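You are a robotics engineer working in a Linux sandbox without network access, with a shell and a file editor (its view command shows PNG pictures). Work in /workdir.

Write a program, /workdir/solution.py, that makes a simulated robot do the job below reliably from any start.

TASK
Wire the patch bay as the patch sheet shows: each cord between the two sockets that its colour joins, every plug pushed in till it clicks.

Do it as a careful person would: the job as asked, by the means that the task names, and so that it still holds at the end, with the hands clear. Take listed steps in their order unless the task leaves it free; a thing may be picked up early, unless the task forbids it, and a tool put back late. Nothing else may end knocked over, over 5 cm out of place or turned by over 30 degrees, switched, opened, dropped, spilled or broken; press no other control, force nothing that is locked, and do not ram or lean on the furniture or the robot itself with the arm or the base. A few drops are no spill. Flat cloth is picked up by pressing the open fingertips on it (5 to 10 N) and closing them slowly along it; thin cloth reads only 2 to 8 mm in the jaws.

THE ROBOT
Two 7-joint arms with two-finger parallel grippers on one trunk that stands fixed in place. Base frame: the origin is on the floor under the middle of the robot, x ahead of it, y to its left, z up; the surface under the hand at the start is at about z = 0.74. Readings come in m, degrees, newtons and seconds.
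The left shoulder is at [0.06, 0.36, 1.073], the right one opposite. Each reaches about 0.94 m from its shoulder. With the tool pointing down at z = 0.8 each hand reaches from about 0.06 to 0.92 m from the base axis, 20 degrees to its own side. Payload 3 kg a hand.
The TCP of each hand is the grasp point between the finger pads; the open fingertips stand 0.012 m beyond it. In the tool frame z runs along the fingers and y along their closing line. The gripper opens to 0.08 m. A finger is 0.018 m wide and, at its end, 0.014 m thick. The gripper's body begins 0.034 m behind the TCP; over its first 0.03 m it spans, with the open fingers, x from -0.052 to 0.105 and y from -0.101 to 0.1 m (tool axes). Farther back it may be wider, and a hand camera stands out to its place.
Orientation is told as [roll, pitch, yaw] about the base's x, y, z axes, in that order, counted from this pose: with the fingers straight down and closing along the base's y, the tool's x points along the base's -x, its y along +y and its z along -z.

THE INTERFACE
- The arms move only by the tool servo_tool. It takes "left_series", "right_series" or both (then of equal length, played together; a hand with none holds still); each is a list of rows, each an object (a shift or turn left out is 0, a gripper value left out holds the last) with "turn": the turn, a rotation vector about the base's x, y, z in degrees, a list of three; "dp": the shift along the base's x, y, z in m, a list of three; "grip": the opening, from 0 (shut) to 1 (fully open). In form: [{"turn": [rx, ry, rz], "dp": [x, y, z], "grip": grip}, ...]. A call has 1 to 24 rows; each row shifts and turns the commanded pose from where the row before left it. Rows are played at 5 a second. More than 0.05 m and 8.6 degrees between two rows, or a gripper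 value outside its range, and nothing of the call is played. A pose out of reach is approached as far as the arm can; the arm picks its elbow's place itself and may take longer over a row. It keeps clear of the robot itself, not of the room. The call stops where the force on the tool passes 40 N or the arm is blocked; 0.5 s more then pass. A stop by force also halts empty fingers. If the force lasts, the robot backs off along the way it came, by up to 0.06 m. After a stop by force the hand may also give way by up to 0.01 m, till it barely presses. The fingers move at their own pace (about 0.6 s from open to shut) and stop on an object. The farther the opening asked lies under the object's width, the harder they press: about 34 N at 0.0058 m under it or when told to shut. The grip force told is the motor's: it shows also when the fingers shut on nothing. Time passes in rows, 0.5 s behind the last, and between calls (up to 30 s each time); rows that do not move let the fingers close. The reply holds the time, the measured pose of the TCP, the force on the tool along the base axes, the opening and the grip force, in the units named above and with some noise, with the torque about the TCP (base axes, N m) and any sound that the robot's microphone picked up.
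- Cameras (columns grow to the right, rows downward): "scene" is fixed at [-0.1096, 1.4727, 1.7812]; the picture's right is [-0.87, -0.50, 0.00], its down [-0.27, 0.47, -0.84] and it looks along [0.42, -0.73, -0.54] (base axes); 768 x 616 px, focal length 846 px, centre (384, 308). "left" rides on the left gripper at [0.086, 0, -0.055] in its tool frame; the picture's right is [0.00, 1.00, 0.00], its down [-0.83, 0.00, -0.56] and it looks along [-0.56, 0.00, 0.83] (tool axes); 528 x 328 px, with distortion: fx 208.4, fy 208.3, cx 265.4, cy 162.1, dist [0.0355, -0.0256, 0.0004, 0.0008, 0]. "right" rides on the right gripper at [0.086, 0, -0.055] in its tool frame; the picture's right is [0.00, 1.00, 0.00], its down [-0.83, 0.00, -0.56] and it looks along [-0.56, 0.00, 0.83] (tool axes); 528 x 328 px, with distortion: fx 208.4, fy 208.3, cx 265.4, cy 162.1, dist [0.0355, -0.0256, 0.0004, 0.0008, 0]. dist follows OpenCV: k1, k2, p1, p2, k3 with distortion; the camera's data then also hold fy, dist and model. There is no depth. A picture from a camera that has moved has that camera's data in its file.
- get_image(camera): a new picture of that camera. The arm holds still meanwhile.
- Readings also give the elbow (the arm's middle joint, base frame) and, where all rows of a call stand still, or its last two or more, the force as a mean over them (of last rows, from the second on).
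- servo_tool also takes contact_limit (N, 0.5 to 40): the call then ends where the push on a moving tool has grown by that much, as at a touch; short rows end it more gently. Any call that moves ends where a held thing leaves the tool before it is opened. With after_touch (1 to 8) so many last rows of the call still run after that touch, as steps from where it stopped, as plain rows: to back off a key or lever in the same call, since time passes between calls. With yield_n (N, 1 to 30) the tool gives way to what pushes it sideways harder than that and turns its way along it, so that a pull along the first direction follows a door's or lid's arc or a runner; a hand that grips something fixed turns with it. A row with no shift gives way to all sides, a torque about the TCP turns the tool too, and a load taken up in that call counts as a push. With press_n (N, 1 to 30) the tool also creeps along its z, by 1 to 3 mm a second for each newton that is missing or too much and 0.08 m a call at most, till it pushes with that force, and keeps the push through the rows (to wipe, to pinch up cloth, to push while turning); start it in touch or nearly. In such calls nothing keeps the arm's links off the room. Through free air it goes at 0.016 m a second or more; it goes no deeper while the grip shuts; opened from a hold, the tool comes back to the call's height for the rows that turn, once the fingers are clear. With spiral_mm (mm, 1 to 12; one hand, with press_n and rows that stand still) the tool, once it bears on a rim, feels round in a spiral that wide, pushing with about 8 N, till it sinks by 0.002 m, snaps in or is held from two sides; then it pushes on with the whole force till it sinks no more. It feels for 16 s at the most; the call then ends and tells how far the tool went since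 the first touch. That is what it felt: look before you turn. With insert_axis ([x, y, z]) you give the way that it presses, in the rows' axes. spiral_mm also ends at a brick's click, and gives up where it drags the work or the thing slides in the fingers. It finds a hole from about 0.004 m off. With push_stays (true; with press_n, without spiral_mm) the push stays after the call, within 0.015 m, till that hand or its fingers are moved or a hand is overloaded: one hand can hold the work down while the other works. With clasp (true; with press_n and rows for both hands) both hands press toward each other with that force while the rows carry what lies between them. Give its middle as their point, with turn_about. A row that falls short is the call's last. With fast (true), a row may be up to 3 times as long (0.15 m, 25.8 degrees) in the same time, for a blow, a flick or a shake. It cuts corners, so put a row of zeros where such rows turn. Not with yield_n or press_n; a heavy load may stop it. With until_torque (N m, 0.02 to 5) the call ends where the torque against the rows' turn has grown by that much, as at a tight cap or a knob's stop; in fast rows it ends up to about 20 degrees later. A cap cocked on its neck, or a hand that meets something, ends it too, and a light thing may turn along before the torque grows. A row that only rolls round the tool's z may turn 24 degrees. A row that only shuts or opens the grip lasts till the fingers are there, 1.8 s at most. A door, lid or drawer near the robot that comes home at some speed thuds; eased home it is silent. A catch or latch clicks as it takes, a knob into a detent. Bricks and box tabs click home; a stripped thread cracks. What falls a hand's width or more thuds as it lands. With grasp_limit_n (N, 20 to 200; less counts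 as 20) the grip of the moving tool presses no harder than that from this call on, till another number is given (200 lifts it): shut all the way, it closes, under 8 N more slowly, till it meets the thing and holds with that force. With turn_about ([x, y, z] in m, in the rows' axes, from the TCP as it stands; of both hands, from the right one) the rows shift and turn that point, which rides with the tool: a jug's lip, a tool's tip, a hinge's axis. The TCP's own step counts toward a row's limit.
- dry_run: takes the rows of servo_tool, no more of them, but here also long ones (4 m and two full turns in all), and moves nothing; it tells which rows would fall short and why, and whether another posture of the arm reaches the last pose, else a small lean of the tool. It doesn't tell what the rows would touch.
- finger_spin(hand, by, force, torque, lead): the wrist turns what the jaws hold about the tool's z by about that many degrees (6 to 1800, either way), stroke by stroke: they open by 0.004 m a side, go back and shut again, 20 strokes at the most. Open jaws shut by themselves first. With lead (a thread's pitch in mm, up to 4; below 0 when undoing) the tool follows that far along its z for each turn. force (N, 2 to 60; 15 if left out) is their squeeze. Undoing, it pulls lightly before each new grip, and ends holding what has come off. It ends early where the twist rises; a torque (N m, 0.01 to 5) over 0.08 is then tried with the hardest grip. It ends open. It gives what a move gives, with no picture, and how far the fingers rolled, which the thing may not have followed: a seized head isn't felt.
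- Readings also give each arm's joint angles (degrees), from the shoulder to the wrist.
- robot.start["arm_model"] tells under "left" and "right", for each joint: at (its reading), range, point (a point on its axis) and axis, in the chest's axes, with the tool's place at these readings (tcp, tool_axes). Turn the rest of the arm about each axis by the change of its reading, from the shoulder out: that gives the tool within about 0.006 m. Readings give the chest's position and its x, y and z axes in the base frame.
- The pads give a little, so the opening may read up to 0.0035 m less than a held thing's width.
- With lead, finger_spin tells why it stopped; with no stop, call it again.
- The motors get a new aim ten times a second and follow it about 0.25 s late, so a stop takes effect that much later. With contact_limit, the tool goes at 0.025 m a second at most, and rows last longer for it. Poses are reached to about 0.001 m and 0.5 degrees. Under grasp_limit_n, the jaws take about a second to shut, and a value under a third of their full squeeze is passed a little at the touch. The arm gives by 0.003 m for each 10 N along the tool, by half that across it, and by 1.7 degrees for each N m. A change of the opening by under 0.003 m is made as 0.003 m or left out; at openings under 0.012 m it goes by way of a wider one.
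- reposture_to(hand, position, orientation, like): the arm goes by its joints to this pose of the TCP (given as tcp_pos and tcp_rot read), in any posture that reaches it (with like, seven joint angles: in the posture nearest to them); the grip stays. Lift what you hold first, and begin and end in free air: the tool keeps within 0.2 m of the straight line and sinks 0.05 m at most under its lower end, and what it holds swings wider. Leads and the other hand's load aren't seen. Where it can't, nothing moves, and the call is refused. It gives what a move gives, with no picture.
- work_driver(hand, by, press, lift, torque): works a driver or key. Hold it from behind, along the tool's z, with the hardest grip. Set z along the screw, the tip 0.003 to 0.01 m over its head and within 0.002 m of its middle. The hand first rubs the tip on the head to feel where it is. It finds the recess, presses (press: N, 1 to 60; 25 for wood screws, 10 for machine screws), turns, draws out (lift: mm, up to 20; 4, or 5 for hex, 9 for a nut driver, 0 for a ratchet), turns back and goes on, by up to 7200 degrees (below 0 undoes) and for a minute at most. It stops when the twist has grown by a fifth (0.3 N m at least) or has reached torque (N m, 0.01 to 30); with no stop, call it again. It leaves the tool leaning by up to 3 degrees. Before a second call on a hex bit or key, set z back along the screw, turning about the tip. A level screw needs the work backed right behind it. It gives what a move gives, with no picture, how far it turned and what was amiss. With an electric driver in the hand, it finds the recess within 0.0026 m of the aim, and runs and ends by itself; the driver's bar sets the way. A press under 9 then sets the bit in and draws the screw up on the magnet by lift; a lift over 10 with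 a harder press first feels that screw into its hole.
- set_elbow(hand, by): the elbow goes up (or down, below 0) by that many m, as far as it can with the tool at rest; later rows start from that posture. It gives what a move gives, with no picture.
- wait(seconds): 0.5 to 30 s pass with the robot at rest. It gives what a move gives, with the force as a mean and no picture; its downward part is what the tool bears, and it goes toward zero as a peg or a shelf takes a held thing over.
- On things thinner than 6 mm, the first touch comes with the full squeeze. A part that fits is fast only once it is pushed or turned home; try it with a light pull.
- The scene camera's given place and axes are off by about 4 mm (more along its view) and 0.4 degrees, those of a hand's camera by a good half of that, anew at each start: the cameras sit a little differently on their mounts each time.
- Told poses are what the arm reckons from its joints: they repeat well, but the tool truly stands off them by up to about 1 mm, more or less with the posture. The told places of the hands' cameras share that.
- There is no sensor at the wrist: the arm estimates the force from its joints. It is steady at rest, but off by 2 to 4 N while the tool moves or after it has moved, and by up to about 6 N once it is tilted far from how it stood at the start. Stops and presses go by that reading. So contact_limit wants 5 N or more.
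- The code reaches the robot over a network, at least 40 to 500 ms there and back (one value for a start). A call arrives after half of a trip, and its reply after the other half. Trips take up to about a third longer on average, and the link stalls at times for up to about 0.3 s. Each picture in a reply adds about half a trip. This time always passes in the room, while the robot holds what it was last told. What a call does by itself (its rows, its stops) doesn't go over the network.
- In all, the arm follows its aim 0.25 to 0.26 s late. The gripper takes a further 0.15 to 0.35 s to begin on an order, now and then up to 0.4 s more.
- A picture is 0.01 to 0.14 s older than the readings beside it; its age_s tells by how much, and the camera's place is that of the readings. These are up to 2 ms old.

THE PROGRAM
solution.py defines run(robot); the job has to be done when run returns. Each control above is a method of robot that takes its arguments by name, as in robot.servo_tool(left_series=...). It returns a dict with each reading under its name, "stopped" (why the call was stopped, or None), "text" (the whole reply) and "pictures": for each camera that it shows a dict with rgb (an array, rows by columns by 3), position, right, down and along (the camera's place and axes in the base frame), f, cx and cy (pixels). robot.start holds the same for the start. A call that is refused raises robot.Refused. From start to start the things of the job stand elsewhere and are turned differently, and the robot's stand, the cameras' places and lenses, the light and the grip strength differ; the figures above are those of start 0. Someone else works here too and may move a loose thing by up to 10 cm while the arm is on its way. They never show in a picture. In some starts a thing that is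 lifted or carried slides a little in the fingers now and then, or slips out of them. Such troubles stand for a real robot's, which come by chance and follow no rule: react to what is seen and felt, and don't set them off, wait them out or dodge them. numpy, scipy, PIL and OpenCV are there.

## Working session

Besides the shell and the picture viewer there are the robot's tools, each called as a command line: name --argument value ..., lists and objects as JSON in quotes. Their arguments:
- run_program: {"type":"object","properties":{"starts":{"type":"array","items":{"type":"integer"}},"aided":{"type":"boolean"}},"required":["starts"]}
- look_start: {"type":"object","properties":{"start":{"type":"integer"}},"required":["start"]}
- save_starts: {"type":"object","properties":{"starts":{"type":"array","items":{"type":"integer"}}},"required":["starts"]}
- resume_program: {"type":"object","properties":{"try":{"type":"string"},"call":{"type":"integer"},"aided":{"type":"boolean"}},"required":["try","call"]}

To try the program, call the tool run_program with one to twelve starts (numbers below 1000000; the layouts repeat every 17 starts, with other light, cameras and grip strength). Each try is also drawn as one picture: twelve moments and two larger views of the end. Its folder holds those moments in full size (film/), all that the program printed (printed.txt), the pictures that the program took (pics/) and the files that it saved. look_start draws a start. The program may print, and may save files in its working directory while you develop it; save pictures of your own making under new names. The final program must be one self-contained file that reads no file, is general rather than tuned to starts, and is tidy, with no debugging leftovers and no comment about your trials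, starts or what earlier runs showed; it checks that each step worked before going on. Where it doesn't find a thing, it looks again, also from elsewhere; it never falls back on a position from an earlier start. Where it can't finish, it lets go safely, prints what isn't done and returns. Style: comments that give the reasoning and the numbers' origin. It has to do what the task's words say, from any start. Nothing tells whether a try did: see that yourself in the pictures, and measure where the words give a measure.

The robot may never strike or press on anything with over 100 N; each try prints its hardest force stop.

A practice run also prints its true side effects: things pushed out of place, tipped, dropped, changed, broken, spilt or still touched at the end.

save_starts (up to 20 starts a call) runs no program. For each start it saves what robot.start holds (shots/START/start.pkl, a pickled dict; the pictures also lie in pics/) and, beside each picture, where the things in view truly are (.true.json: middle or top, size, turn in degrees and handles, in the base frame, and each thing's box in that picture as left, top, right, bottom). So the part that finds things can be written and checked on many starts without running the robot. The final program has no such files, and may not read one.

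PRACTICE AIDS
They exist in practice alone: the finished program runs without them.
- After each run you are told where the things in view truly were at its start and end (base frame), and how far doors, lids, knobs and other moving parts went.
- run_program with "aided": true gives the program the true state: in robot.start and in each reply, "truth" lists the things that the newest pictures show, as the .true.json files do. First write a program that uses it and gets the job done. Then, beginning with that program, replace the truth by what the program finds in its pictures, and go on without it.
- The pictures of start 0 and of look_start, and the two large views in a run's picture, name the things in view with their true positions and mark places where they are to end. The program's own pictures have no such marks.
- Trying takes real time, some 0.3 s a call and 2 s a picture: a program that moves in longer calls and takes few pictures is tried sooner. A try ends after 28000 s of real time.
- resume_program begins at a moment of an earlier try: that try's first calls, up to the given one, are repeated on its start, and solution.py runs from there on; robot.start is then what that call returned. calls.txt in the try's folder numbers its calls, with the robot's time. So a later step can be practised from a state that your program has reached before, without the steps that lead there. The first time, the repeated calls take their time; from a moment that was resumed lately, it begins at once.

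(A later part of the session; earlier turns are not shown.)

```bash
cd /workdir && cat src/50_arm.py src/60_plan.py
```

```text
# ---------------------------------------------------------------------------
# What the arm can reach, and what the hand would touch
# ---------------------------------------------------------------------------

REST = np.array([0.0, -10.0, 0.0, 135.0, 0.0, 55.0, 0.0])    # joint angles with the hand ahead of its shoulder


class Arm:
    """The arm's joints, worked for many poses at once."""

    def __init__(self, start, hand):
        model, chest = start["arm_model"][hand], np.array(start["chest axes"])
        self.zero = np.array(model["at"])
        self.low, self.high = np.array(model["range"]).T
        self.points = start["chest position"] + np.array(model["point"]) @ chest
        self.joint_axes = unit(np.array(model["axis"]) @ chest)
        self.tcp, self.tool = tool_pose(start, hand)
        _, _, tcp, tool = self.forward(REST[None])
        self.rest_pose = as_pose(hand, tcp[0], tool[0])

    def forward(self, joints):
        rotation, offset = np.tile(np.eye(3), (len(joints), 1, 1)), np.zeros((len(joints), 3))
        points, axes = [], []
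        for point, axis, angle in zip(self.points, self.joint_axes, np.radians(joints - self.zero).T):
            points.append(rotation @ point + offset)
            axes.append(rotation @ axis)
            rotation = rotation @ Rotation.from_rotvec(angle[:, None] * axis).as_matrix()
            offset = points[-1] - rotation @ point
        return np.stack(points, 1), np.stack(axes, 1), rotation @ self.tcp + offset, rotation @ self.tool

    def postures(self, poses):
        """Follow a straight way from rest to each pose. Returns joint angles, their places and the miss in m."""
        joints = np.tile(REST, (len(poses), 1))
        for share in np.r_[np.linspace(0, 1, 13)[1:], np.ones(8)]:
            goal = self.rest_pose + share * (poses - self.rest_pose)
            points, axes, tcp, tool = self.forward(joints)
            twist = Rotation.from_matrix(tool_axes(goal[:, 3:]) @ tool.transpose(0, 2, 1)).as_rotvec()
            error = np.c_[goal[:, :3] - tcp, 0.3 * twist]        # a radian counts as 0.3 m
            jacobian = np.concatenate([np.cross(axes, tcp[:, None] - points), 0.3 * axes], 2)
            inverse = jacobian @ np.linalg.inv(jacobian.transpose(0, 2, 1) @ jacobian + 4e-4 * np.eye(6))
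            pull = 0.1 * np.radians(REST - joints) * (share < 1)
            rest = error - np.einsum("nj,nji->ni", pull, jacobian)
            step = np.degrees(pull + np.einsum("nji,ni->nj", inverse, rest))
            joints = np.clip(joints + np.clip(step, -20, 20), self.low, self.high)
        return joints, points, np.linalg.norm(error, axis=1)

    def strain(self, poses):
        """0 for an easy pose, growing near the joints' limits, infinite where out of reach."""
        joints, points, miss = self.postures(poses)
        margin = np.minimum(joints - self.low, self.high - joints)
        margin[:, 3] = np.minimum(margin[:, 3], joints[:, 3] - 35)        # the elbow is straight at 27 degrees
        cost = (np.maximum(1 - margin / 25, 0) ** 2).sum(1) * 4 + (joints[:, 4] / 100) ** 2
        return np.where((miss < 0.003) & (points[:, 4, 2] > BAY_TOP + 0.085), cost, np.inf)    # the wrist's bulk


def box(x, y, z, tilt=0):
    """A part of the hand from its extents in the tool frame; each has its mirror image in y."""
    low, high = np.array([x, y, z]).T
    return (low + high) / 2, (high - low) / 2, turn([0, 1, 0], tilt)


def hand_boxes(opening):
    """The fingertips first. From the data sheet, and from touching the table at several tilts."""
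    gap = opening / 2
    return [box((-0.009, 0.009), (gap, gap + 0.0145), (-0.008, 0.012)),
            box((-0.0095, 0.0095), (gap + 0.005, gap + 0.021), (-0.018, -0.008)),
            box((-0.0105, 0.0105), (gap + 0.008, gap + 0.027), (-0.036, -0.018)),
            box((-0.02, 0.02), (0, 0.102), (-0.1, -0.034)),                       # body
            box((-0.052, 0), (0, 0.035), (-0.1, -0.045)),                         # the block opposite the camera
            box((0.081, 0.105), (0, 0.013), (-0.078, -0.053), tilt=-34),          # camera
            box((0, 0.09), (0, 0.013), (-0.11, -0.075)),                          # its bracket
            box((-0.046, 0.046), (0, 0.046), (-0.26, -0.1))]                      # wrist


def in_tool(poses, points):
    """Coordinates of every point in the tool frame of every pose."""
    return ((points - poses[:, None, :3]) @ tool_axes(poses[:, 3:])).astype(np.float32)


def distances(local, boxes):
    """Distance of tool-frame points from the nearest of the boxes."""
    local = np.stack([local[..., 0], np.abs(local[..., 1]), local[..., 2]], -1)
    nearest = np.full(local.shape[:-1], np.inf, np.float32)
    for middle, half, axes in boxes:
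        beyond = np.abs((local - middle.astype(np.float32)) @ axes.astype(np.float32)) - half.astype(np.float32)
        np.maximum(beyond, 0, out=beyond)
        np.minimum(nearest, np.einsum("...i,...i", beyond, beyond), out=nearest)
    return np.sqrt(nearest)


def lowest_point(poses, boxes):
    corners = np.concatenate([middle + (grid(*[(-1, 1)] * 3).reshape(-1, 3) * half) @ axes.T
                              for middle, half, axes in boxes])
    corners = np.r_[corners, corners * [1, -1, 1]]
    return poses[:, 2] + (tool_axes(poses[:, 3:])[:, 2] @ corners.T).min(1)


class Room:
    """Rigid things that the hand must keep off, and loose ones that it had better not brush."""

    def __init__(self, bay, sheet, seated, loose, cords):
        case = grid(np.linspace(-1, 1, 14), np.linspace(-1, 1, 38), [0]).reshape(-1, 3) * [*BAY_HALF, 0]
        rim = case[(np.abs(case[:, :2]) > BAY_HALF - 1e-4).any(1)]
        face = grid([0], np.linspace(-1, 1, 22) * SHEET_HALF_WIDTH, np.linspace(*SHEET_SPAN, 16)).reshape(-1, 3)
        brackets = [(x, y * (BAY_HALF[1] + 0.01), -0.04) for x in (-0.012, 0.012) for y in (1, -1)]
        gland = [(BAY_HALF[0] + x, -0.135, -0.025) for x in (0.01, 0.03)]         # where the bay's own cable leaves
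        parts = [(bay.world(np.r_[case, rim - 0.015 * UP, rim - 0.03 * UP]), 0), (sheet.world(face), 0.012),
                 (bay.world(brackets), 0.012), (bay.world(gland), 0.018)]
        parts += [(bay.socket(s) + np.outer(np.arange(0.005, 0.046, 0.008), UP), BARREL) for s in seated]
        self.rigid = np.concatenate([points for points, _ in parts])
        self.radii = np.concatenate([np.full(len(points), radius) for points, radius in parts])
        # A seated plug's cord rises straight at first, whether or not the pictures caught it.
        risers = [bay.socket(s) + np.outer(np.arange(0.045, 0.1, 0.005), UP) for s in seated]
        self.soft = np.concatenate([np.zeros((0, 3)), *risers, *cords.values()])
        self.loose, self.cords = loose, cords
        self.taken = np.array([bay.socket(s) for s in seated]).reshape(-1, 3)

    def clearance(self, poses, opening):
        """Least distance of the hand from anything rigid; the fingertips may go down to the table."""
        boxes = hand_boxes(opening)
        near = np.linalg.norm(self.rigid - poses[:, :3].mean(0), axis=1) < 0.25 + np.ptp(poses[:, :3], axis=0).max()
        gaps = distances(in_tool(poses, self.rigid[near]), boxes) - self.radii[near]
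        return np.minimum(gaps.min(1, initial=1), lowest_point(poses, boxes[1:]) - TABLE)

    def brushing(self, poses, opening, besides=None):
        """A cost for the cords and loose plugs that the hand would push aside."""
        boxes = hand_boxes(opening)
        soft = self.soft[np.linalg.norm(self.soft - poses[:, :3].mean(0), axis=1) < 0.25]
        cost = np.zeros(len(poses))
        if besides:
            soft = soft[off_axis(soft, besides) > 0.012]
        cost += 0.3 * np.sqrt((distances(in_tool(poses, soft), boxes) < 0.003).sum(1))
        for plug in self.loose:
            if not besides or np.linalg.norm(plug.middle - besides.middle) > 0.008:
                gaps = distances(in_tool(poses, plug.at(np.linspace(HEEL, TIP, 9))), boxes)
                cost += np.maximum(np.r_[[BARREL] * 5, [PIN] * 4] + 0.002 - gaps, 0).max(1) / 0.002
        return cost


# ---------------------------------------------------------------------------
# Planning grasps, insertions and places to lay a cord
# ---------------------------------------------------------------------------
# A plug is taken with the hand leaning over its cord, so that the pin slants out between the fingertips
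# towards the camera. Stood upright over a socket, the hand then leans by that same slant.

SLANTS = (30, 36, 40.5, 44, 50, 57, 70, 90, 110)      # between the fingers and the pin, degrees
GRIP_AT = -0.011              # far back on the barrel, which keeps the camera high over the bay
OPENINGS = (0.028, 0.021)     # round a 0.014 barrel; the narrow one fits between close neighbours
STAND_OFF = 0.055             # where the last look is taken before the fingers go down


class Plan:
    def __init__(self, hand, pose, cost, **details):
        self.hand, self.pose, self.cost = hand, pose, cost
        self.__dict__.update(details)


def cheapest(plans):
    return min((p for p in plans if p and np.isfinite(p.cost)), key=lambda p: p.cost, default=None)


def tightness(clearance):
    return np.where(clearance < 0.002, np.inf, (np.maximum(0.014 - clearance, 0) / 0.008) ** 2)


def in_hand(pose, plug):
    axes = tool_axes(pose[3:])
    return Plug(plug.colour, (plug.middle - pose[:3]) @ axes, plug.pin @ axes)


def slant_of(held):
    return np.degrees(np.arctan2(held.pin[0], held.pin[2]))


def holding(held, middles, yaws, rise):
    """Hand poses that put the held plug's middle at the given places, its pin `rise` degrees above straight down."""
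    angles = np.stack([yaws, np.full(np.shape(yaws), rise - slant_of(held)), np.zeros(np.shape(yaws))], -1)
    return np.concatenate([middles - tool_axes(angles) @ held.middle, angles], -1)


def wrist_range(hand, yaws):
    middle = -60 * SIDE[hand]
    return (np.asarray(yaws, float) - middle + 180) % 360 - 180 + middle


def caught_cords(room, plug, poses, opening):
    """Per pose: how many points of foreign cord lie under or between the fingertips, and whose they mostly are."""
    jaws = [box((-0.012, 0.012), (0, opening / 2 + 0.0145), (-0.012, 0.02))]
    counts = {None: np.full(len(poses), 0.5)}
    for colour, points in room.cords.items():
        gap = off_axis(points, plug)
        foreign = points[(gap < 0.04) & (gap > (0.012 if colour in (plug.colour, "white") else 0.004))]
        counts[colour] = (distances(in_tool(poses, foreign), jaws) < 0.001).sum(1)
    table = np.array(list(counts.values()))
    return table[1:].sum(0), [list(counts)[i] for i in table.argmax(0)]


def plan_grasps(room, hand, arm, plug):
    """The best grasp at each slant."""
    top = unit(UP - plug.pin[2] * plug.pin + 1e-6)
    outs, axes, slants = [], [], []
    for roll, slant in itertools.product(range(0, 360, 15), SLANTS):
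        out = turn(plug.pin, roll) @ top
        sine, cosine = np.sin(np.radians(slant)), np.cos(np.radians(slant))
        x, z = sine * plug.pin + cosine * out, cosine * plug.pin - sine * out
        if z[2] < -0.6 and out[2] > -0.2 and abs(np.cross(z, x)[2]) < 0.55:
            outs.append(out), axes.append(np.c_[x, np.cross(z, x), z]), slants.append(slant)
    if not outs:
        return []
    outs, slants = np.array(outs), np.array(slants)
    # Taken square on, the pads lie evenly about the TCP; slanted, they reach further forward.
    on_axis = as_pose(hand, plug.at(np.where(slants < 65, GRIP_AT, -0.003)), np.array(axes))
    plans = []
    for opening in OPENINGS:
        # The fingertips stay 0.7 mm over the table, which leaves the plug's axis up to 9 mm beyond the TCP.
        sunk = TABLE + 0.0007 - lowest_point(on_axis, hand_boxes(opening)[:1])
        offset = np.maximum(sunk / np.maximum(outs[:, 2], 0.05), 0.003)
        poses = shifted(on_axis, offset[:, None] * outs)
        way = [shifted(poses, step * outs) for step in (0, 0.02, STAND_OFF)] + [shifted(poses, STAND_OFF * outs + 0.05 * UP)]
        caught, whose = caught_cords(room, plug, poses, opening)
        cost = (tightness(np.min([room.clearance(p, opening) for p in way], 0)) + arm.strain(poses)
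                + room.brushing(poses, opening, plug) + 0.5 * room.brushing(way[2], opening, plug)
                + np.where(offset < 0.0098, np.maximum(offset - 0.0085, 0) / 0.001, np.inf)
                + 0.7 * caught + (poses[:, 5] / 25) ** 2
                + 0.8 * (opening != OPENINGS[0]))
        plans += [Plan(hand, poses[i], cost[i], plug=plug, out=outs[i], opening=opening, slant=slants[i],
                       blocker=whose[i] if caught[i] > 3 else None) for i in range(len(poses))]
    return [best for slant in SLANTS if (best := cheapest(p for p in plans if p.slant == slant))]


def plan_insertion(room, hand, arm, held, mouth, preference=None):
    """The hand's best pose with the held plug seated; `preference` adds a cost for each pose."""
    yaws = -SIDE[hand] * np.arange(-75, 136, 7.5)
    poses = holding(held, mouth + SHOULDER * UP, yaws, 0)
    above = shifted(poses, 0.05 * UP)
    cost = (tightness(np.minimum(room.clearance(poses, OPENINGS[1]), room.clearance(above, OPENINGS[1])))
            + arm.strain(np.r_[poses, above]).reshape(2, -1).mean(0)
            + room.brushing(poses, OPENINGS[1]) + 0.5 * room.brushing(above, OPENINGS[1])
            + (slant_of(held) / 45) ** 4)         # the more the hand leans, the more a push twists the plug in the pads
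    # Cords arch up from the seated plugs, so the hand had better lean away from all of them.
    cost += 3 * ((room.taken - mouth) @ lean_of(poses).T > 0.025).sum(0)
    if preference:
        cost += preference(poses)
    return cheapest(Plan(hand, pose, c) for pose, c in zip(poses, cost))


def lean_of(pose):
    """The level direction from a socket to the hand that holds a plug upright over it."""
    yaw = np.radians(pose[..., 3])
    return -np.stack([np.cos(yaw), np.sin(yaw), 0 * yaw], -1)


def plan_way_in(room, arm, seated):
    """The pose from which the hand comes to a socket: on the side that it leans to, which is free of plugs, and high
    enough for the pin to pass over them. It pushes cords aside from there, where from above it would trap them."""
    lean = lean_of(seated)
    aside = unit([min(lean[0], 0), lean[1], 0])               # not backwards: reach is short there, and the sheet near
    poses = np.array([shifted(seated, 0.085 * UP + gap * aside) for gap in (0.07, 0.045, 0.02, 0)])
    good = np.isfinite(arm.strain(poses)) & (room.clearance(poses, OPENINGS[1]) > 0.006)
    return poses[good.argmax()] if good.any() else shifted(seated, 0.06 * UP)


def bend_of(plug, room):
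    """The direction in which a plug's cord curves: it keeps the set of the U in which it was stored."""
    others = [p.middle for p in room.loose if p.colour == plug.colour and p is not plug and p.score > 0.45]
    points = np.array(others) if others else room.cords.get(plug.colour, np.zeros((0, 3)))
    points = points[off_axis(points, plug) > 0.012]
    if len(points) == 0:
        return np.zeros(3)
    return unit(np.cross(np.cross(plug.pin, np.median(points, 0) - plug.middle), plug.pin))


def usual_hold(colour):
    """A plug in the hand as it comes from a slanted grasp on the table."""
    slant = np.radians(SLANTS[2])
    pin, out = np.array([np.sin(slant), 0, np.cos(slant)]), np.array([np.cos(slant), 0, -np.sin(slant)])
    return Plug(colour, -GRIP_AT * pin - 0.0084 * out, pin)


def plan_rest(room, arms, carrier, held, receiver, clutter, extra):
    """Where to lay a plug so that `receiver` can take it slanted; `extra` adds a cost for each (place, pin direction)."""
    spots = grid(np.arange(0.37, 0.63, 0.035), np.arange(-0.56, 0.57, 0.04), np.arange(-100, 101, 20)).reshape(-1, 3)
    middles = np.c_[spots[:, :2], np.full(len(spots), LYING)]
    pins = -np.c_[np.cos(np.radians(spots[:, 2])), np.sin(np.radians(spots[:, 2])), np.zeros(len(spots))]
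    cost = extra(middles, pins)
    for points, weight in ((clutter, 1.5), (room.rigid[::3], 3.0)):
        cost += weight * np.sqrt(in_lane(points, middles, pins, (-0.06, 0.06), 0.045))
    few = np.argsort(cost)[:400]
    middles, pins, cost, yaws = middles[few], pins[few], cost[few], spots[few, 2]
    lay = holding(held, middles, wrist_range(carrier, yaws), 90)
    take = holding(usual_hold(held.colour), middles, wrist_range(receiver, yaws), 90)
    cost += arms[carrier].strain(lay) + 2 * arms[receiver].strain(take)
    best = np.argsort(cost)[:100]
    for poses in (lay, take):
        cost[best] += tightness(room.clearance(poses[best], OPENINGS[0]))
    return cheapest(Plan(carrier, lay[i], cost[i], middle=middles[i], pin=pins[i]) for i in best)


def in_lane(points, middles, pins, span, half_width):
    """For each lying plug: how many of the points are in a strip along its axis."""
    along = points @ pins.T - (middles * pins).sum(1)
    sideways = np.cross(UP, pins)
    aside = points @ sideways.T - (middles * sideways).sum(1)
    return ((along > span[0]) & (along < span[1]) & (np.abs(aside) < half_width)).sum(0)


def working_order(wiring):
    """[(colour, socket)]. The hand needs room on one side of a socket, so the back row is filled from the middle
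    outward, and a front plug goes in as soon as no back socket between its cord's ends is still to be filled.
    Of two cords that wait, the later one lies on top, so it is finished first."""
    cords = sorted(((colour, *sorted(ends)) for colour, ends in wiring.items()),
                   key=lambda cord: (cord[1][0], abs(cord[1][1] - (COLUMNS - 1) / 2), cord[1][1]))
    order, waiting = [], []
    for done, cord in enumerate(cords, 1):
        order.append(cord[:2])
        waiting.append(cord)
        for colour, first, second in waiting[::-1]:
            low, high = sorted((first[1], second[1]))
            if not any(row == BACK and low < column < high for _, (row, column), _ in cords[done:]):
                order.append((colour, second))
                waiting.remove((colour, first, second))
    return order
```

```bash
cd /workdir && cat src/70_rig.py dev/wrap.py
```

```text
# ---------------------------------------------------------------------------
# Moving
# ---------------------------------------------------------------------------

class Setback(Exception):
    """A step did not work; the job looks again and has another go."""


FULL_OPENING = 0.08
TOUCH = 10                    # N: safely over the 2 to 6 N by which the force reading drifts
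FREE_HEIGHT = 1.03            # TCP height that clears the sheet (1.005) and the cords' arches (1.0)


class Rig:
    """The robot, with its latest reading."""

    def __init__(self, robot):
        self.robot, self.reading = robot, robot.start
        self.arms = {hand: Arm(robot.start, hand) for hand in SIDE}
        self.mounts = {hand: np.zeros(6) for hand in SIDE}
        self.sounds = ""

    def call(self, control, **arguments):
        self.reading = getattr(self.robot, control)(**arguments)
        self.sounds += str(self.reading.get("heard", ""))
        return self.reading

    def pose(self, hand):
        return as_pose(hand, *tool_pose(self.reading, hand))

    def width(self, hand):
        return self.reading[hand + "_gripper_width"]

    def picture(self, hand):
        picture = self.robot.get_image(camera=hand)["pictures"][hand]
        return View(picture, hand, self.reading, self.mounts[hand])

    def rows(self, hand, way, step):
        """Rows through the poses of `way`; yaw, pitch and roll change evenly, so the wrist never takes the long way."""
        rows, here = [], self.pose(hand)
        for goal in way:
            degrees = np.linalg.norm(goal[3:] - here[3:])
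            count = int(np.ceil(max(np.linalg.norm(goal[:3] - here[:3]) / step, degrees / min(300 * step, 7.5), 1)))
            poses = np.linspace(here, goal, count + 1)
            axes = tool_axes(poses[:, 3:])
            turns = Rotation.from_matrix(axes[1:] @ axes[:-1].transpose(0, 2, 1)).as_rotvec(degrees=True)
            rows += [{"dp": dp.tolist(), "turn": t.tolist()} for dp, t in zip(np.diff(poses[:, :3], axis=0), turns)]
            here = goal
        return rows

    def servo(self, hand, way, step=0.04, opening=None, **options):
        """Play a way; returns why it was stopped, or None."""
        rows = self.rows(hand, way, step)
        if opening is not None:
            rows[0]["grip"] = opening / FULL_OPENING
        for first in range(0, len(rows), 24):
            if stopped := self.call("servo_tool", **{hand + "_series": rows[first:first + 24]}, **options)["stopped"]:
                return stopped
        return None

    def miss(self, hand, goal):
        """How far the hand is from a pose, a degree counting as 1 mm (as it does at a held plug's tip)."""
        here = self.pose(hand)
        turned = Rotation.from_matrix(tool_axes(here[3:]) @ tool_axes(goal[3:]).T).magnitude()
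        return max(np.linalg.norm(here[:3] - goal[:3]), np.degrees(turned) / 1000)

    def move(self, hand, *way, within=0.004, **options):
        """Go along a way that ought to be free."""
        stopped = self.servo(hand, way, **options)
        for _ in range(2):
            if not stopped and self.miss(hand, way[-1]) > within:
                stopped = self.servo(hand, way[-1:], step=0.02)
        if stopped or self.miss(hand, way[-1]) > within + 0.002:
            raise Setback(f"the {hand} hand did not arrive ({stopped or 'out of reach'})")

    def set_opening(self, hand, opening):
        self.call("servo_tool", **{hand + "_series": [{"grip": opening / FULL_OPENING}]})

    def rise(self, hand, height):
        """Up to a height, the hand righting itself on the way so that the elbow doesn't fold up."""
        pose = self.pose(hand)
        if pose[2] < height - 0.005:
            goal = np.r_[pose[:2], height, pose[3], np.clip(pose[4], -15, 25), 0]
            self.servo(hand, [goal], step=0.03)

    def travel(self, hand, goal, **options):
        """To a pose by way of the free height."""
        self.rise(hand, FREE_HEIGHT)
        if goal[2] > FREE_HEIGHT - 0.005:
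            return self.move(hand, goal, **options)
        over = np.r_[goal[:2], FREE_HEIGHT, goal[3], np.clip(goal[4], -25, 35), goal[5]]
        return self.move(hand, over, goal, **options)

    def unwind(self, hand):
        """With an empty hand: back to the plain posture, if the elbow or the wrist have crept round."""
        pose = self.pose(hand)
        joints = self.arms[hand].postures(pose[None])[0][0]
        if np.abs(joints - self.reading[hand + "_joint angles"]).max() > 20:
            self.rise(hand, FREE_HEIGHT + 0.06)               # the tool may sink 0.05 m on the way
            pose = self.pose(hand)
            try:
                self.call("reposture_to", hand=hand, position=pose[:3].tolist(), orientation=pose[:2:-1].tolist(),
                          like=joints.tolist())
            except self.robot.Refused:
                pass                                          # the posture in hand will do, if less well

    def park(self, hand):
        goal = np.array([0.36, 0.55 * SIDE[hand], 1.15, 0, 0, 0])
        if self.miss(hand, goal) > 0.02:
            self.travel(hand, goal, within=0.02, step=0.048)
            self.unwind(hand)

    def other(self, hand):
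        return "left" if hand == "right" else "right"

    def look_from(self, hand, camera, pitch, yaw=0):
        """A picture from a place of the camera; pitched less, and so looking further ahead, if that is out of reach."""
        for tilt in pitch - np.arange(0, 41, 10):
            angles = np.array([yaw, tilt, 0])
            pose = np.r_[camera - tool_axes(angles) @ CAMERA_AT, angles]
            if self.arms[hand].strain(pose[None])[0] < 3:
                break
        self.rise(hand, min(FREE_HEIGHT, pose[2]))
        self.servo(hand, [pose], step=0.048, opening=FULL_OPENING)
        return self.picture(hand)


# ---- development wrapper (not part of the final program) ----
import pickle as _pk, time as _time, traceback as _tb
np.set_printoptions(precision=4, suppress=True, linewidth=250)
_LOG = []; _R = [None]
def _fmt(x):
    if isinstance(x, (float, np.floating)): return '%.3g' % x
    if isinstance(x, np.ndarray): return '[' + ' '.join('%.4f' % v if abs(v) < 1 else '%.1f' % v for v in x.ravel()) + ']'
    if isinstance(x, (list, tuple)): return '(' + ', '.join(map(_fmt, x)) + ')'
    return str(x)
def note(*a):
    _R[0].out.write('#%d t%.0f ' % (len(_LOG), _R[0].t) + ' '.join(map(_fmt, a)) + '\n'); _R[0].out.flush()
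def tag(rig, hand, tag, held):
    rig.robot.tag(tag, held); r = rig.robot.last
    if 'truth' in r:
        tcp, T = tool_pose(rig.reading, hand); mine = tcp + T @ held.at(0.008); A = np.c_[held.pin, [0, 1, 0], np.cross([0, 1, 0], held.pin)]
        for t in r['truth']:
            if t['name'] == held.colour + ' cord plug' and np.linalg.norm(mine - t['centre']) < .025:
                note('  true', tag, np.round((t['centre'] - mine) @ T @ A * 1e3, 1), t.get('tilt'), round(angle_between(T @ held.pin, -UP)))
    if tag == 'hover' and _SCENE: rig.robot.get_image(camera='scene')
_SCENE = False; _LIMIT = 9; _N = [0]
class _Abort(Exception): pass
class _Rec:
    def __init__(s, robot):
        s.robot, s.start, s.Refused, s.t = robot, robot.start, robot.Refused, 0
        s.out = open('notes.txt', 'w'); s.f = open('log.pkl', 'wb'); _pk.dump(('start', {}, dict(robot.start)), s.f)
    def tag(s, tag, held): _pk.dump(('tag', dict(tag=tag, colour=held.colour, middle=held.middle, pin=held.pin), {}), s.f); s.f.flush()
    def __getattr__(s, name):
        def call(**k):
            r = s.last = getattr(s.robot, name)(**k); _LOG.append(name); s.t = r.get('time', s.t)
            d = dict(r); d.pop('text', None) if name != 'dry_run' else None
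            d['pictures'] = {c: dict(p, rgb=cv2.imencode('.png', p['rgb'])[1]) for c, p in r.get('pictures', {}).items()}
            _pk.dump((name, k, d), s.f); s.f.flush()
            if name == 'servo_tool' and (r['stopped'] or r.get('heard')) and 'press_n' not in k: note('  stop/sound', r['stopped'], r.get('heard'))
            return r
        return call
_run = run; _print = print
def print(*a):
    note('PRINT', *a); _N[0] += str(a[0]).startswith('Trying')
    if not str(a[0]).startswith('Trying'): _print(*a)
    if _N[0] > _LIMIT: raise _Abort()
def run(robot):
    _R[0] = _Rec(robot); t = _time.time()
    try: _run(_R[0])
    except _Abort: _print('aborted')
    except Exception: note(_tb.format_exc()); raise
    finally: note('real %.0f s' % (_time.time() - t))
```

```bash
cd /workdir && cat src/80_job.py
```

```text
# ---------------------------------------------------------------------------
# The job
# ---------------------------------------------------------------------------

EYE_HEIGHT = 1.12             # of a camera that looks down on the cords, its fingers at the free height
HANG_HEIGHT = 1.19            # TCP height at which a cord's free plug hangs clear of the bay, 0.36 to 0.42 m below
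HANG_OFFSET = 0.075           # how far the stiff cord holds that plug out from under the hand
TRAIL = 0.24                  # how far behind the hand the free plug follows when it is drawn over the table
HELD_WIDTH = (0.0105, 0.0155)  # the jaws on a barrel: 0.014 less the pads' give
REGRASP_COST = 9              # what laying a cord down and taking it again is worth avoiding
MOST_GOES = 14                # at one socket, counting those that only lay a cord out


class Hold:
    """A plug in a hand; `plug` is in the tool frame."""

    def __init__(self, hand, plug):
        self.hand, self.plug, self.colour, self.watch = hand, plug, plug.colour, None


class Job:
    def __init__(self, robot):
        self.rig = Rig(robot)
        self.bay = self.sheet = self.wiring = self.hold = None
        self.seated = {}          # socket: colour
        self.last_seen = {}       # colour: where to look first for its loose plugs
        self.clutter = {}         # colour: points of that cord when it was last in view
        self.failed = []          # grasps that did not work
        self.goes = collections.Counter()     # socket: attempts
        self.counts = collections.Counter()   # what has happened since a plug last went in

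    # -- Looking --------------------------------------------------------------

    def survey(self):
        """Find the bay, calibrate the cameras on it, read the sheet and see where the cords lie."""
        rig = self.rig
        sides = {hand: [rig.look_from(hand, [0.56, 0.42 * s, EYE_HEIGHT], 30)] for hand, s in SIDE.items()}
        for hand, s in SIDE.items():
            sides[hand].append(rig.look_from(hand, [0.56, 0.18 * s, EYE_HEIGHT], 20))
        views = [view for pair in sides.values() for view in pair]
        readings = []
        for attempt, (hand, s) in itertools.product(range(3), SIDE.items()):
            rough = find_bay(views)
            x, y = rough.origin[:2] if rough else (0.65, 0.1 * s * attempt)
            rig.park(rig.other(hand))
            x -= 0.04 * attempt
            views.append(rig.look_from(hand, [x - 0.03, y + 0.14 * s, 1.09], 0, yaw=-70 * s))
            views.append(rig.look_from(hand, [x - 0.04, y + 0.02 * s, 1.09], 15, yaw=-20 * s))
            if len(readings) < 2:
                readings.append(rig.look_from(hand, [x - 0.06, y + 0.04 * s * attempt, 1.16], -20))
            if hand == "right" and rough and (fit := fit_bay(rough, views)):
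                self.bay, rig.mounts = fit
                break
        else:
            raise Setback("the patch bay was not found")
        self.read_wiring(readings)
        for pair in sides.values():
            for view in pair:
                add_evidence(view, self.bay, self.sheet)
            self.take_stock(pair)

    def read_wiring(self, views):
        """Two pictures have to agree on the wiring."""
        found = []
        shifts = iter([(0, 0.12), (0, -0.12), (-0.08, 0), (0.05, 0.05), (-0.08, 0.25), (-0.08, -0.25)])
        while True:
            if views:
                view = views.pop()
                view.remount(self.rig.mounts[view.hand])
            elif shift := next(shifts, None):
                camera = np.r_[self.bay.origin[:2] + shift - [0.06, 0], 1.16]
                view = self.rig.look_from(self.clear_for(camera), camera, -25)
            else:
                raise Setback("the patch sheet could not be read")
            if reading := read_sheet(view):
                if reading[1] in found:
                    self.sheet, self.wiring = reading
                    return
                found.append(reading[1])

    def clear_for(self, point, hand=None):
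        """The hand for work at a point; the other one gets out of its way."""
        hand = hand or ("left" if point[1] > 0 else "right")
        self.rig.park(self.rig.other(hand))
        return hand

    def take_stock(self, views):
        """The loose plugs and the cords that the views show."""
        loose = []
        for colour in self.wiring:
            plugs = [p for p in find_plugs(views, colour) if not any(self.sits_in(p, s) for s in self.seated)]
            plugs = plugs[:2 - list(self.seated.values()).count(colour)]
            if plugs:
                self.last_seen[colour] = np.mean([p.middle for p in plugs if p.score > plugs[0].score - 0.3], 0)
            loose += plugs
        cords = trace_cords(*views[:2])
        for colour, points in cords.items():
            if any(p.colour == colour for p in loose):
                self.clutter[colour] = points
        return Room(self.bay, self.sheet, self.seated, loose, cords)

    def expect(self, colour, plug, far_end):
        """Note where a cord that has just been let go should lie, give or take 0.04 m."""
        self.last_seen[colour] = 0.8 * plug + 0.2 * far_end
        self.clutter[colour] = (np.linspace(plug, far_end, 20)[:, None] + 0.04 * sphere(8)).reshape(-1, 3)

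    def sits_in(self, plug, socket):
        return np.linalg.norm(plug.middle - self.bay.socket(socket) - SHOULDER * UP) < 0.015

    def look_at(self, point):
        """Two pictures from above, 0.16 m apart and askew, so that cords along x and along y both get a depth."""
        hand = self.clear_for(point)
        views = []
        for dx, dy in ((-0.08, -0.065), (0.01, 0.065)):
            camera = np.array([np.clip(point[0], 0.44, 0.64) + dx, point[1] + dy * SIDE[hand], EYE_HEIGHT])
            # The camera looks 34 degrees ahead of the fingers; the point should show a little over the middle.
            ahead = np.degrees(np.arctan2(point[0] - camera[0], EYE_HEIGHT - TABLE))
            views.append(self.rig.look_from(hand, camera, np.clip(26 - ahead, 0, 30)))
            add_evidence(views[-1], self.bay, self.sheet)
        return views

    def locate(self, colour):
        """(room, loose plugs of that colour): first where they were last seen, then all over the table."""
        x, y, _ = self.bay.origin
        search = [(x - 0.1, y + 0.1), (x - 0.1, y - 0.1), (0.5, 0.4), (0.5, -0.4), (0.7, 0.45), (0.7, -0.45),
                  (0.38, 0.1), (0.38, -0.1), (x + 0.08, y)]
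        places = ([self.last_seen[colour]] if colour in self.last_seen else []) + [np.array(p) for p in search]
        for place in places:
            for _ in range(2):
                room = self.take_stock(self.look_at(place))
                plugs = [p for p in room.loose if p.colour == colour]
                if any(p.score > 0.55 for p in plugs):
                    return room, [p for p in plugs if p.score > 0.55]
                if not plugs:
                    break
                place = plugs[0].middle + [0.03, 0.02, 0]     # a doubtful match: look again, a little from the side
        self.counts["stuck"] += 2
        raise Setback(f"no loose {colour} plug was found")

    # -- Deciding -------------------------------------------------------------

    def partner(self, colour, socket):
        return next(s for s in self.wiring[colour] if s != socket)

    def anchor(self, colour):
        """The socket that holds one end of a cord, if any does."""
        return next((s for s in self.wiring[colour] if s in self.seated), None)

    def bare_room(self):
        return Room(self.bay, self.sheet, self.seated, [], {})

    def cord_cost(self, grasp, room):
        """A cost for insertion poses, for what they do to the cord."""
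        if self.anchor(grasp.plug.colour):        # a turn of the hand twists a cord that is fast at its other end
            return lambda poses: ((poses[:, 3] - grasp.pose[3]) / 90) ** 2
        # The cord leaves on the side away from the hand and curves on as its U did. That has to be to the front,
        # or its free plug ends up on the bay or behind it.
        bend = bend_of(grasp.plug, room) @ tool_axes(grasp.pose[3:])
        return lambda poses: (4 * (1 + (tool_axes(poses[:, 3:]) @ bend)[:, 0])
                              + 4 * np.maximum(np.cos(np.radians(poses[:, 3])), 0))

    def best_hand(self, room, colour, socket):
        """The insertion that is easiest with a plug in the usual hold."""
        def backwards(poses):
            return 4 * np.maximum(np.cos(np.radians(poses[:, 3])), 0) * (socket[0] == BACK)

        return cheapest(plan_insertion(room, hand, arm, usual_hold(colour), self.bay.socket(socket), backwards)
                        for hand, arm in self.rig.arms.items())

    def grasps(self, room, plugs):
        """All ways to take these plugs; those like one that has failed cost more."""
        grasps = [g for plug in plugs for hand, arm in self.rig.arms.items() for g in plan_grasps(room, hand, arm, plug)]
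        for grasp, failed in itertools.product(grasps, self.failed):
            if np.linalg.norm(grasp.plug.middle - failed.plug.middle) < 0.015:
                grasp.cost += 2 + 4 * (abs(grasp.slant - failed.slant) < 20)
        return grasps

    def choose(self, room, plugs, socket):
        """A grasp with its insertion, or with the hand that is to take the plug over once it is laid out better."""
        colour, options = plugs[0].colour, []
        ideal = self.best_hand(room, colour, socket)
        for grasp in self.grasps(room, plugs):
            if grasp.slant < 65 and (insertion := plan_insertion(
                    room, grasp.hand, self.rig.arms[grasp.hand], in_hand(grasp.pose, grasp.plug),
                    self.bay.socket(socket), self.cord_cost(grasp, room))):
                options.append(Plan(grasp.hand, grasp.pose, grasp.cost + insertion.cost, grasp=grasp, insertion=insertion))
            if ideal:
                cost = grasp.cost + ideal.cost + REGRASP_COST * (1 + self.counts["laid"]) + abs(grasp.slant - 90) / 50
                if not self.anchor(colour):       # of the two plugs, the one whose cord will curve to the front
                    cost += 1 + SIDE[ideal.hand] * bend_of(grasp.plug, room) @ tool_axes(grasp.pose[3:])[:, 1]
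                options.append(Plan(ideal.hand, grasp.pose, cost, grasp=grasp, insertion=None))
        if not (choice := cheapest(options)):
            self.counts["stuck"] += 1
            raise Setback(f"there is no room to take a {colour} plug")
        return choice

    # -- Taking and carrying --------------------------------------------------

    def pick(self, grasp, room):
        """Take a loose plug, after a last look from close by."""
        rig, hand = self.rig, self.clear_for(None, grasp.hand)
        self.failed.append(grasp)
        rig.travel(hand, shifted(grasp.pose, STAND_OFF * grasp.out), opening=grasp.opening, step=0.035)
        close = rig.picture(hand)
        add_evidence(close, self.bay, self.sheet)
        plug = refine([close], grasp.plug, 0.003, 0.08, level=True)       # one picture can't tell the height
        note("close", hand, plug.score, plug.middle - grasp.plug.middle, angle_between(plug.pin, grasp.plug.pin))
        if plug.score < 0.45:
            raise Setback(f"the {plug.colour} plug is no longer where it was")
        grasp = cheapest(g for g in plan_grasps(room, hand, rig.arms[hand], plug)
                         if abs(g.slant - grasp.slant) < 5 and rig.miss(hand, shifted(g.pose, STAND_OFF * g.out)) < 0.035)
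        if not grasp:
            raise Setback(f"there is no room to take the {plug.colour} plug")
        self.grip(grasp)
        self.carry(shifted(grasp.pose, 0.03 * grasp.out + 0.02 * UP), step=0.012)
        self.failed.pop()

    def grip(self, grasp):
        """Put the fingers round a plug, shut them and see how it sits."""
        rig, hand, plug = self.rig, grasp.hand, grasp.plug
        rig.move(hand, shifted(grasp.pose, 0.025 * grasp.out), within=0.0012, step=0.015, opening=grasp.opening)
        stopped = rig.servo(hand, [grasp.pose], step=0.005, contact_limit=TOUCH)
        if stopped: note("down", rig.pose(hand) - grasp.pose)
        if rig.miss(hand, grasp.pose) > 0.003:
            raise Setback(f"the fingers met something on their way to the {plug.colour} plug")
        rig.set_opening(hand, 0)
        held = in_hand(rig.pose(hand), plug)
        held.middle[1], held.pin = 0, unit(held.pin * [1, 0, 1])      # closing centres it and lines it up
        view = rig.picture(hand)
        watch = PinWatch(view, Plug(plug.colour, view.tcp + view.tool @ held.middle, view.tool @ held.pin))
        note("grip", rig.width(hand), None if watch.first is None else (watch.first - [RING, 0, SHOULDER]) * 1e3)
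        tag(rig, hand, "grasped", held)
        self.hold = Hold(hand, held)
        if not self.has_plug():
            raise Setback(f"the {hand} hand missed the {plug.colour} plug")
        if watch.first is not None:
            along, aside = watch.first[:2] - [RING + 0.0007, 0]       # the ring's near side shows that much ahead
            if abs(along) > 0.005 or abs(aside) > 0.003:
                self.release()
                raise Setback(f"the {plug.colour} plug sat askew in the fingers")
            held.middle += along * held.pin + [0, aside, 0]
            self.hold.watch = watch

    def has_plug(self):
        return HELD_WIDTH[0] < self.rig.width(self.hold.hand) < HELD_WIDTH[1]

    def carry(self, *way, step=0.03, **options):
        try:
            self.rig.move(self.hold.hand, *way, step=step, **options)
        finally:
            self.last_seen[self.hold.colour] = self.rig.pose(self.hold.hand)[:3]
        if not self.has_plug():
            raise Setback(f"the {self.hold.colour} plug slipped out of the fingers")

    def hang_over(self, point, yaw):
        """Lift the whole cord off the table, pass in front of the bay and let the free plug hang over a point."""
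        here = self.rig.pose(self.hold.hand)
        pitch = np.clip(45 - slant_of(self.hold.plug), 0, 25)
        front = min(here[0], self.bay.origin[0] - 0.19)
        over = np.r_[point[:2] - HANG_OFFSET * turn(UP, yaw)[:2, 0], HANG_HEIGHT, yaw, pitch, 0]
        self.carry(np.r_[here[:2], 0.95, here[3], (here[4] + pitch) / 2, 0],
                   np.r_[(here[0] + front) / 2, here[1], HANG_HEIGHT, here[3], pitch, 0], over, within=0.03)
        return over

    def swing_to(self, goal):
        """With the cord's other end fast: up over the seated plugs and any waiting cord, and round the bay's front."""
        here = self.rig.pose(self.hold.hand)
        waiting = [c for c in self.wiring if list(self.seated.values()).count(c) == 1]
        height = 0.96 if len(waiting) > 1 else 0.9
        lifted = np.r_[here[:2], height, here[3], np.clip(here[4], -15, 15), 0]
        between = np.r_[(here[:2] + goal[:2]) / 2, height, (lifted[3:] + goal[3:]) / 2]
        between[0] = min(between[0], self.bay.origin[0] - 0.11)
        self.carry(lifted, between, np.r_[goal[:2], max(goal[2], height - 0.03), goal[3:]], goal, step=0.022, within=0.008)

    def lay_down(self, room, receiver, out_of_the_way=False):
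        """Lay the held plug on a free part of the table, where `receiver` can take it slanted."""
        rig, hand, colour = self.rig, self.hold.hand, self.hold.colour
        anchor = self.anchor(colour)
        lying = [c for c in self.clutter if c != colour and list(self.seated.values()).count(c) < 2]
        clutter = np.concatenate([np.zeros((0, 3))] + [self.clutter[c] for c in lying])

        def extra(middles, pins):
            if anchor:            # the cord's spring pulls back a plug that is laid much further off than it trails
                away = middles - self.bay.socket(anchor)
                return 200 * np.maximum(np.linalg.norm(away, axis=1) - TRAIL - 0.015, 0) + 4 * (1 - (unit(away) * pins).sum(1))
            far_end = middles - (TRAIL + 0.04) * pins
            aside = np.abs(middles[:, 1] - self.bay.origin[1])
            return (sum(weight * np.sqrt(in_lane(points, middles, pins, (-TRAIL - 0.05, 0), 0.07))
                        for points, weight in ((clutter, 0.5), (room.rigid[::3], 1.0)))
                    + 60 * np.maximum(0.4 - far_end[:, 0], 0) + 30 * np.maximum(np.abs(far_end[:, 1]) - 0.6, 0)
                    + (30 * np.maximum(0.3 - aside, 0) if out_of_the_way else 3 * aside))

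        rest = plan_rest(room, rig.arms, hand, self.hold.plug, receiver, clutter, extra)
        if not rest:
            raise Setback(f"there is no place to lay the {colour} cord")
        note("rest", rest.middle, rest.pin, rest.cost)
        above = shifted(rest.pose, 0.03 * UP)
        if anchor:
            self.swing_to(above)
        else:
            self.hang_over(rest.middle - (TRAIL + 0.03) * rest.pin, rest.pose[3])
            self.carry(shifted(rest.pose, 0.14 * UP - 0.03 * rest.pin), above)
        rig.servo(hand, [rest.pose], step=0.005, contact_limit=TOUCH)
        self.release()
        self.expect(colour, rest.middle, self.bay.socket(anchor) if anchor else rest.middle - TRAIL * rest.pin)
        self.counts["laid"] += 1

    def release(self):
        hand, self.hold = self.hold.hand, None
        self.rig.set_opening(hand, OPENINGS[0])
        self.rig.servo(hand, [shifted(self.rig.pose(hand), 0.06 * UP)], step=0.015)

    # -- Plugging in ----------------------------------------------------------

    def insert(self, socket, insertion, room):
        """Bring the held plug over its socket and push it home."""
        rig, hand, colour = self.rig, self.hold.hand, self.hold.colour
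        seated = holding(self.hold.plug, self.bay.socket(socket) + SHOULDER * UP, insertion.pose[3], 0)
        way_in = plan_way_in(room, rig.arms[hand], seated)
        if self.anchor(colour):
            self.swing_to(way_in)
        else:
            # The free plug comes down well in front and is drawn after the hand, so that it ends clear of the bay.
            self.hang_over(np.array([max(way_in[0] - TRAIL - 0.07, 0.34), way_in[1]]), seated[3])
            self.carry(way_in + [-0.11, 0, 0.03, 0, 10, 0], way_in, within=0.008)
        self.carry(shifted(seated, 0.06 * UP), shifted(seated, (PIN_LENGTH + 0.01) * UP), step=0.015, within=0.0007)
        self.check_pin()
        self.push_in(seated)
        self.seated[socket], self.hold = colour, None
        self.counts.clear()
        self.expect(colour, np.array([way_in[0] - TRAIL, way_in[1], LYING]), self.bay.socket(socket))
        self.withdraw(hand)

    def check_pin(self):
        """A plug that has turned in the fingers would miss its socket, and a push would turn it further."""
        watch = self.hold.watch
        change = watch.change(self.rig.picture(self.hold.hand)) if watch else None
        note("pin", None if change is None else change * 1e3)
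        if watch: tag(self.rig, self.hold.hand, "hover", self.hold.plug)
        if change is not None and self.counts["slipped"] < 2:
            ring, _, shoulder = change
            if abs(ring) > 0.0015 or abs(ring - shoulder) > 0.0014:
                self.counts["slipped"] += 1
                raise Setback(f"the {self.hold.colour} plug has slid in the fingers")

    def push_in(self, seated):
        """Feel for the hole, then press till the click. The pin's place is least sure towards the camera."""
        rig, hand = self.rig, self.hold.hand
        rig.sounds = ""
        for offset, spiral in ((0, False), (0.004, False), (-0.004, False), (0, True), (0.008, False), (-0.008, False)):
            aim = shifted(seated, offset * lean_of(seated))
            if rig.pose(hand)[2] < seated[2] + PIN_LENGTH + 0.006:
                here = rig.pose(hand)
                self.carry(np.r_[here[:2], seated[2] + PIN_LENGTH + 0.008, here[3:]], shifted(aim, (PIN_LENGTH + 0.008) * UP),
                           step=0.008, within=0.0007)
            rig.servo(hand, [aim], step=0.003, contact_limit=TOUCH)
            note("peck", offset, (rig.pose(hand) - seated)[2], rig.sounds)
            for force in (22, 28, 30):
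                entered = rig.pose(hand)[2] < seated[2] + PIN_LENGTH - 0.005
                if not self.has_plug() or not (entered or spiral and force == 22):
                    break
                rig.call("servo_tool", **{hand + "_series": [{}] * 2}, press_n=force, spiral_mm=6, insert_axis=[0, 0, -1])
                note("press", rig.reading["stopped"], rig.pose(hand) - seated, rig.sounds)
                if "snap" in rig.sounds:
                    return
        raise Setback(f"the {self.hold.colour} plug did not go in")

    def withdraw(self, hand):
        """Back along the fingers and on to the leaning side, clear of the cords before the hand rights itself."""
        rig = self.rig
        rig.set_opening(hand, OPENINGS[1])
        back = shifted(rig.pose(hand), -0.06 * tool_axes(rig.pose(hand)[3:])[:, 2])
        lean = lean_of(back)
        rig.servo(hand, [back, shifted(back, 0.04 * unit([min(lean[0], 0), lean[1], 0]) + 0.04 * UP)], step=0.015)
        rig.rise(hand, FREE_HEIGHT)
        note("out", rig.reading[hand + "_wrist_force"])
        rig.unwind(hand)

    def replug(self, socket):
        """Pull a plug and put it in anew, which draws its cord's other plug out of a place where no hand gets at it."""
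        colour = self.seated[socket]
        room = Room(self.bay, self.sheet, set(self.seated) - {socket}, [], {})
        if not (insertion := self.best_hand(room, colour, socket)):
            raise Setback(f"there is no room to pull the {colour} plug")
        hand, out = self.clear_for(None, insertion.hand), -tool_axes(insertion.pose[3:])[:, 2]
        self.rig.travel(hand, shifted(insertion.pose, STAND_OFF * out), opening=OPENINGS[0], within=0.01)
        self.grip(Plan(hand, insertion.pose, 0, out=out, opening=OPENINGS[1],
                       plug=Plug(colour, self.bay.socket(socket) + SHOULDER * UP, -UP)))
        del self.seated[socket]
        self.carry(shifted(insertion.pose, 0.05 * UP), step=0.005)
        self.insert(socket, insertion, room)

    # -- The whole job --------------------------------------------------------

    def recover(self):
        """After a setback: nothing in the hands, and both of them up."""
        rig = self.rig
        if self.hold and self.has_plug():
            hand = self.hold.hand
            try:
                if rig.pose(hand)[2] < 0.87:
                    self.carry(np.r_[rig.pose(hand)[:2], 0.88, rig.pose(hand)[3:]], step=0.01, within=0.02)
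                self.lay_down(self.bare_room(), hand)
                self.counts["laid"] -= 1
            except Setback:
                self.put_down()
        elif self.hold:
            self.release()
        for hand in SIDE:
            if rig.pose(hand)[2] < 0.9:
                rig.servo(hand, [shifted(rig.pose(hand), 0.04 * UP)], step=0.01)
            rig.rise(hand, FREE_HEIGHT)
            rig.unwind(hand)

    def put_down(self):
        """The last resort: in front of the bay, as well as the arm can, and down till it touches."""
        rig, hand = self.rig, self.hold.hand
        if self.has_plug():
            here = rig.pose(hand)
            spot = np.r_[self.bay.origin[0] - 0.2, self.bay.origin[1] + np.clip(here[1] - self.bay.origin[1], -0.12, 0.12), LYING]
            pose = holding(self.hold.plug, spot, np.clip(here[3], -45, 45), 90)
            rig.servo(hand, [np.r_[pose[:2], max(here[2], 0.9), pose[3:]], shifted(pose, 0.06 * UP)], step=0.025)
            rig.servo(hand, [pose], step=0.005, contact_limit=TOUCH)
            self.last_seen[self.hold.colour] = spot
        self.release()

    def advance(self, colour, socket):
        """One step towards filling a socket: plug in, lay the cord out better, or take another cord off it."""
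        if self.anchor(colour) and (self.counts["stuck"] >= 2 or self.counts["setbacks"] >= 5):
            self.counts.clear()
            return self.replug(self.anchor(colour))
        room, plugs = self.locate(colour)
        choice = self.choose(room, plugs, socket)
        grasp = choice.grasp
        note("plan", colour, socket, [(p.middle, heading(p.pin) % 360, p.pin[2], p.score) for p in plugs], grasp.hand, grasp.pose[3], grasp.slant,
             grasp.opening, grasp.cost, grasp.blocker, choice.insertion and (choice.insertion.pose[3], choice.insertion.cost))
        if grasp.blocker not in (None, colour, *self.seated.values()) and not self.counts[grasp.blocker]:
            self.counts[grasp.blocker] += 1
            room, plugs = self.locate(grasp.blocker)
            if not (grasp := cheapest(g for g in self.grasps(room, plugs) if g.slant > 65)):
                raise Setback(f"the {plugs[0].colour} cord can't be moved aside")
            self.pick(grasp, room)
            self.lay_down(room, grasp.hand, out_of_the_way=True)
            self.counts["laid"] -= 1
            return
        self.pick(grasp, room)
        if choice.insertion:
            self.insert(socket, choice.insertion, room)
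        else:
            self.lay_down(room, choice.hand)

    def next_step(self):
        """The first empty socket in the working order, leaving out cords that have been given up."""
        for colour, socket in working_order(self.wiring):
            if socket not in self.seated and all(self.goes[s] < MOST_GOES or s in self.seated for s in self.wiring[colour]):
                return colour, socket
        return None

    def wire(self):
        while step := self.next_step():
            self.goes[step[1]] += 1
            try:
                self.advance(*step)
            except Setback as setback:
                print(f"Trying again: {setback}.")
                self.counts["setbacks"] += 1
                self.recover()


def run(robot):
    job = Job(robot)
    try:
        job.survey()
        job.wire()
    except Setback as setback:
        print(f"Stopped: {setback}.")
    for hand in SIDE:
        job.rig.park(hand)
```

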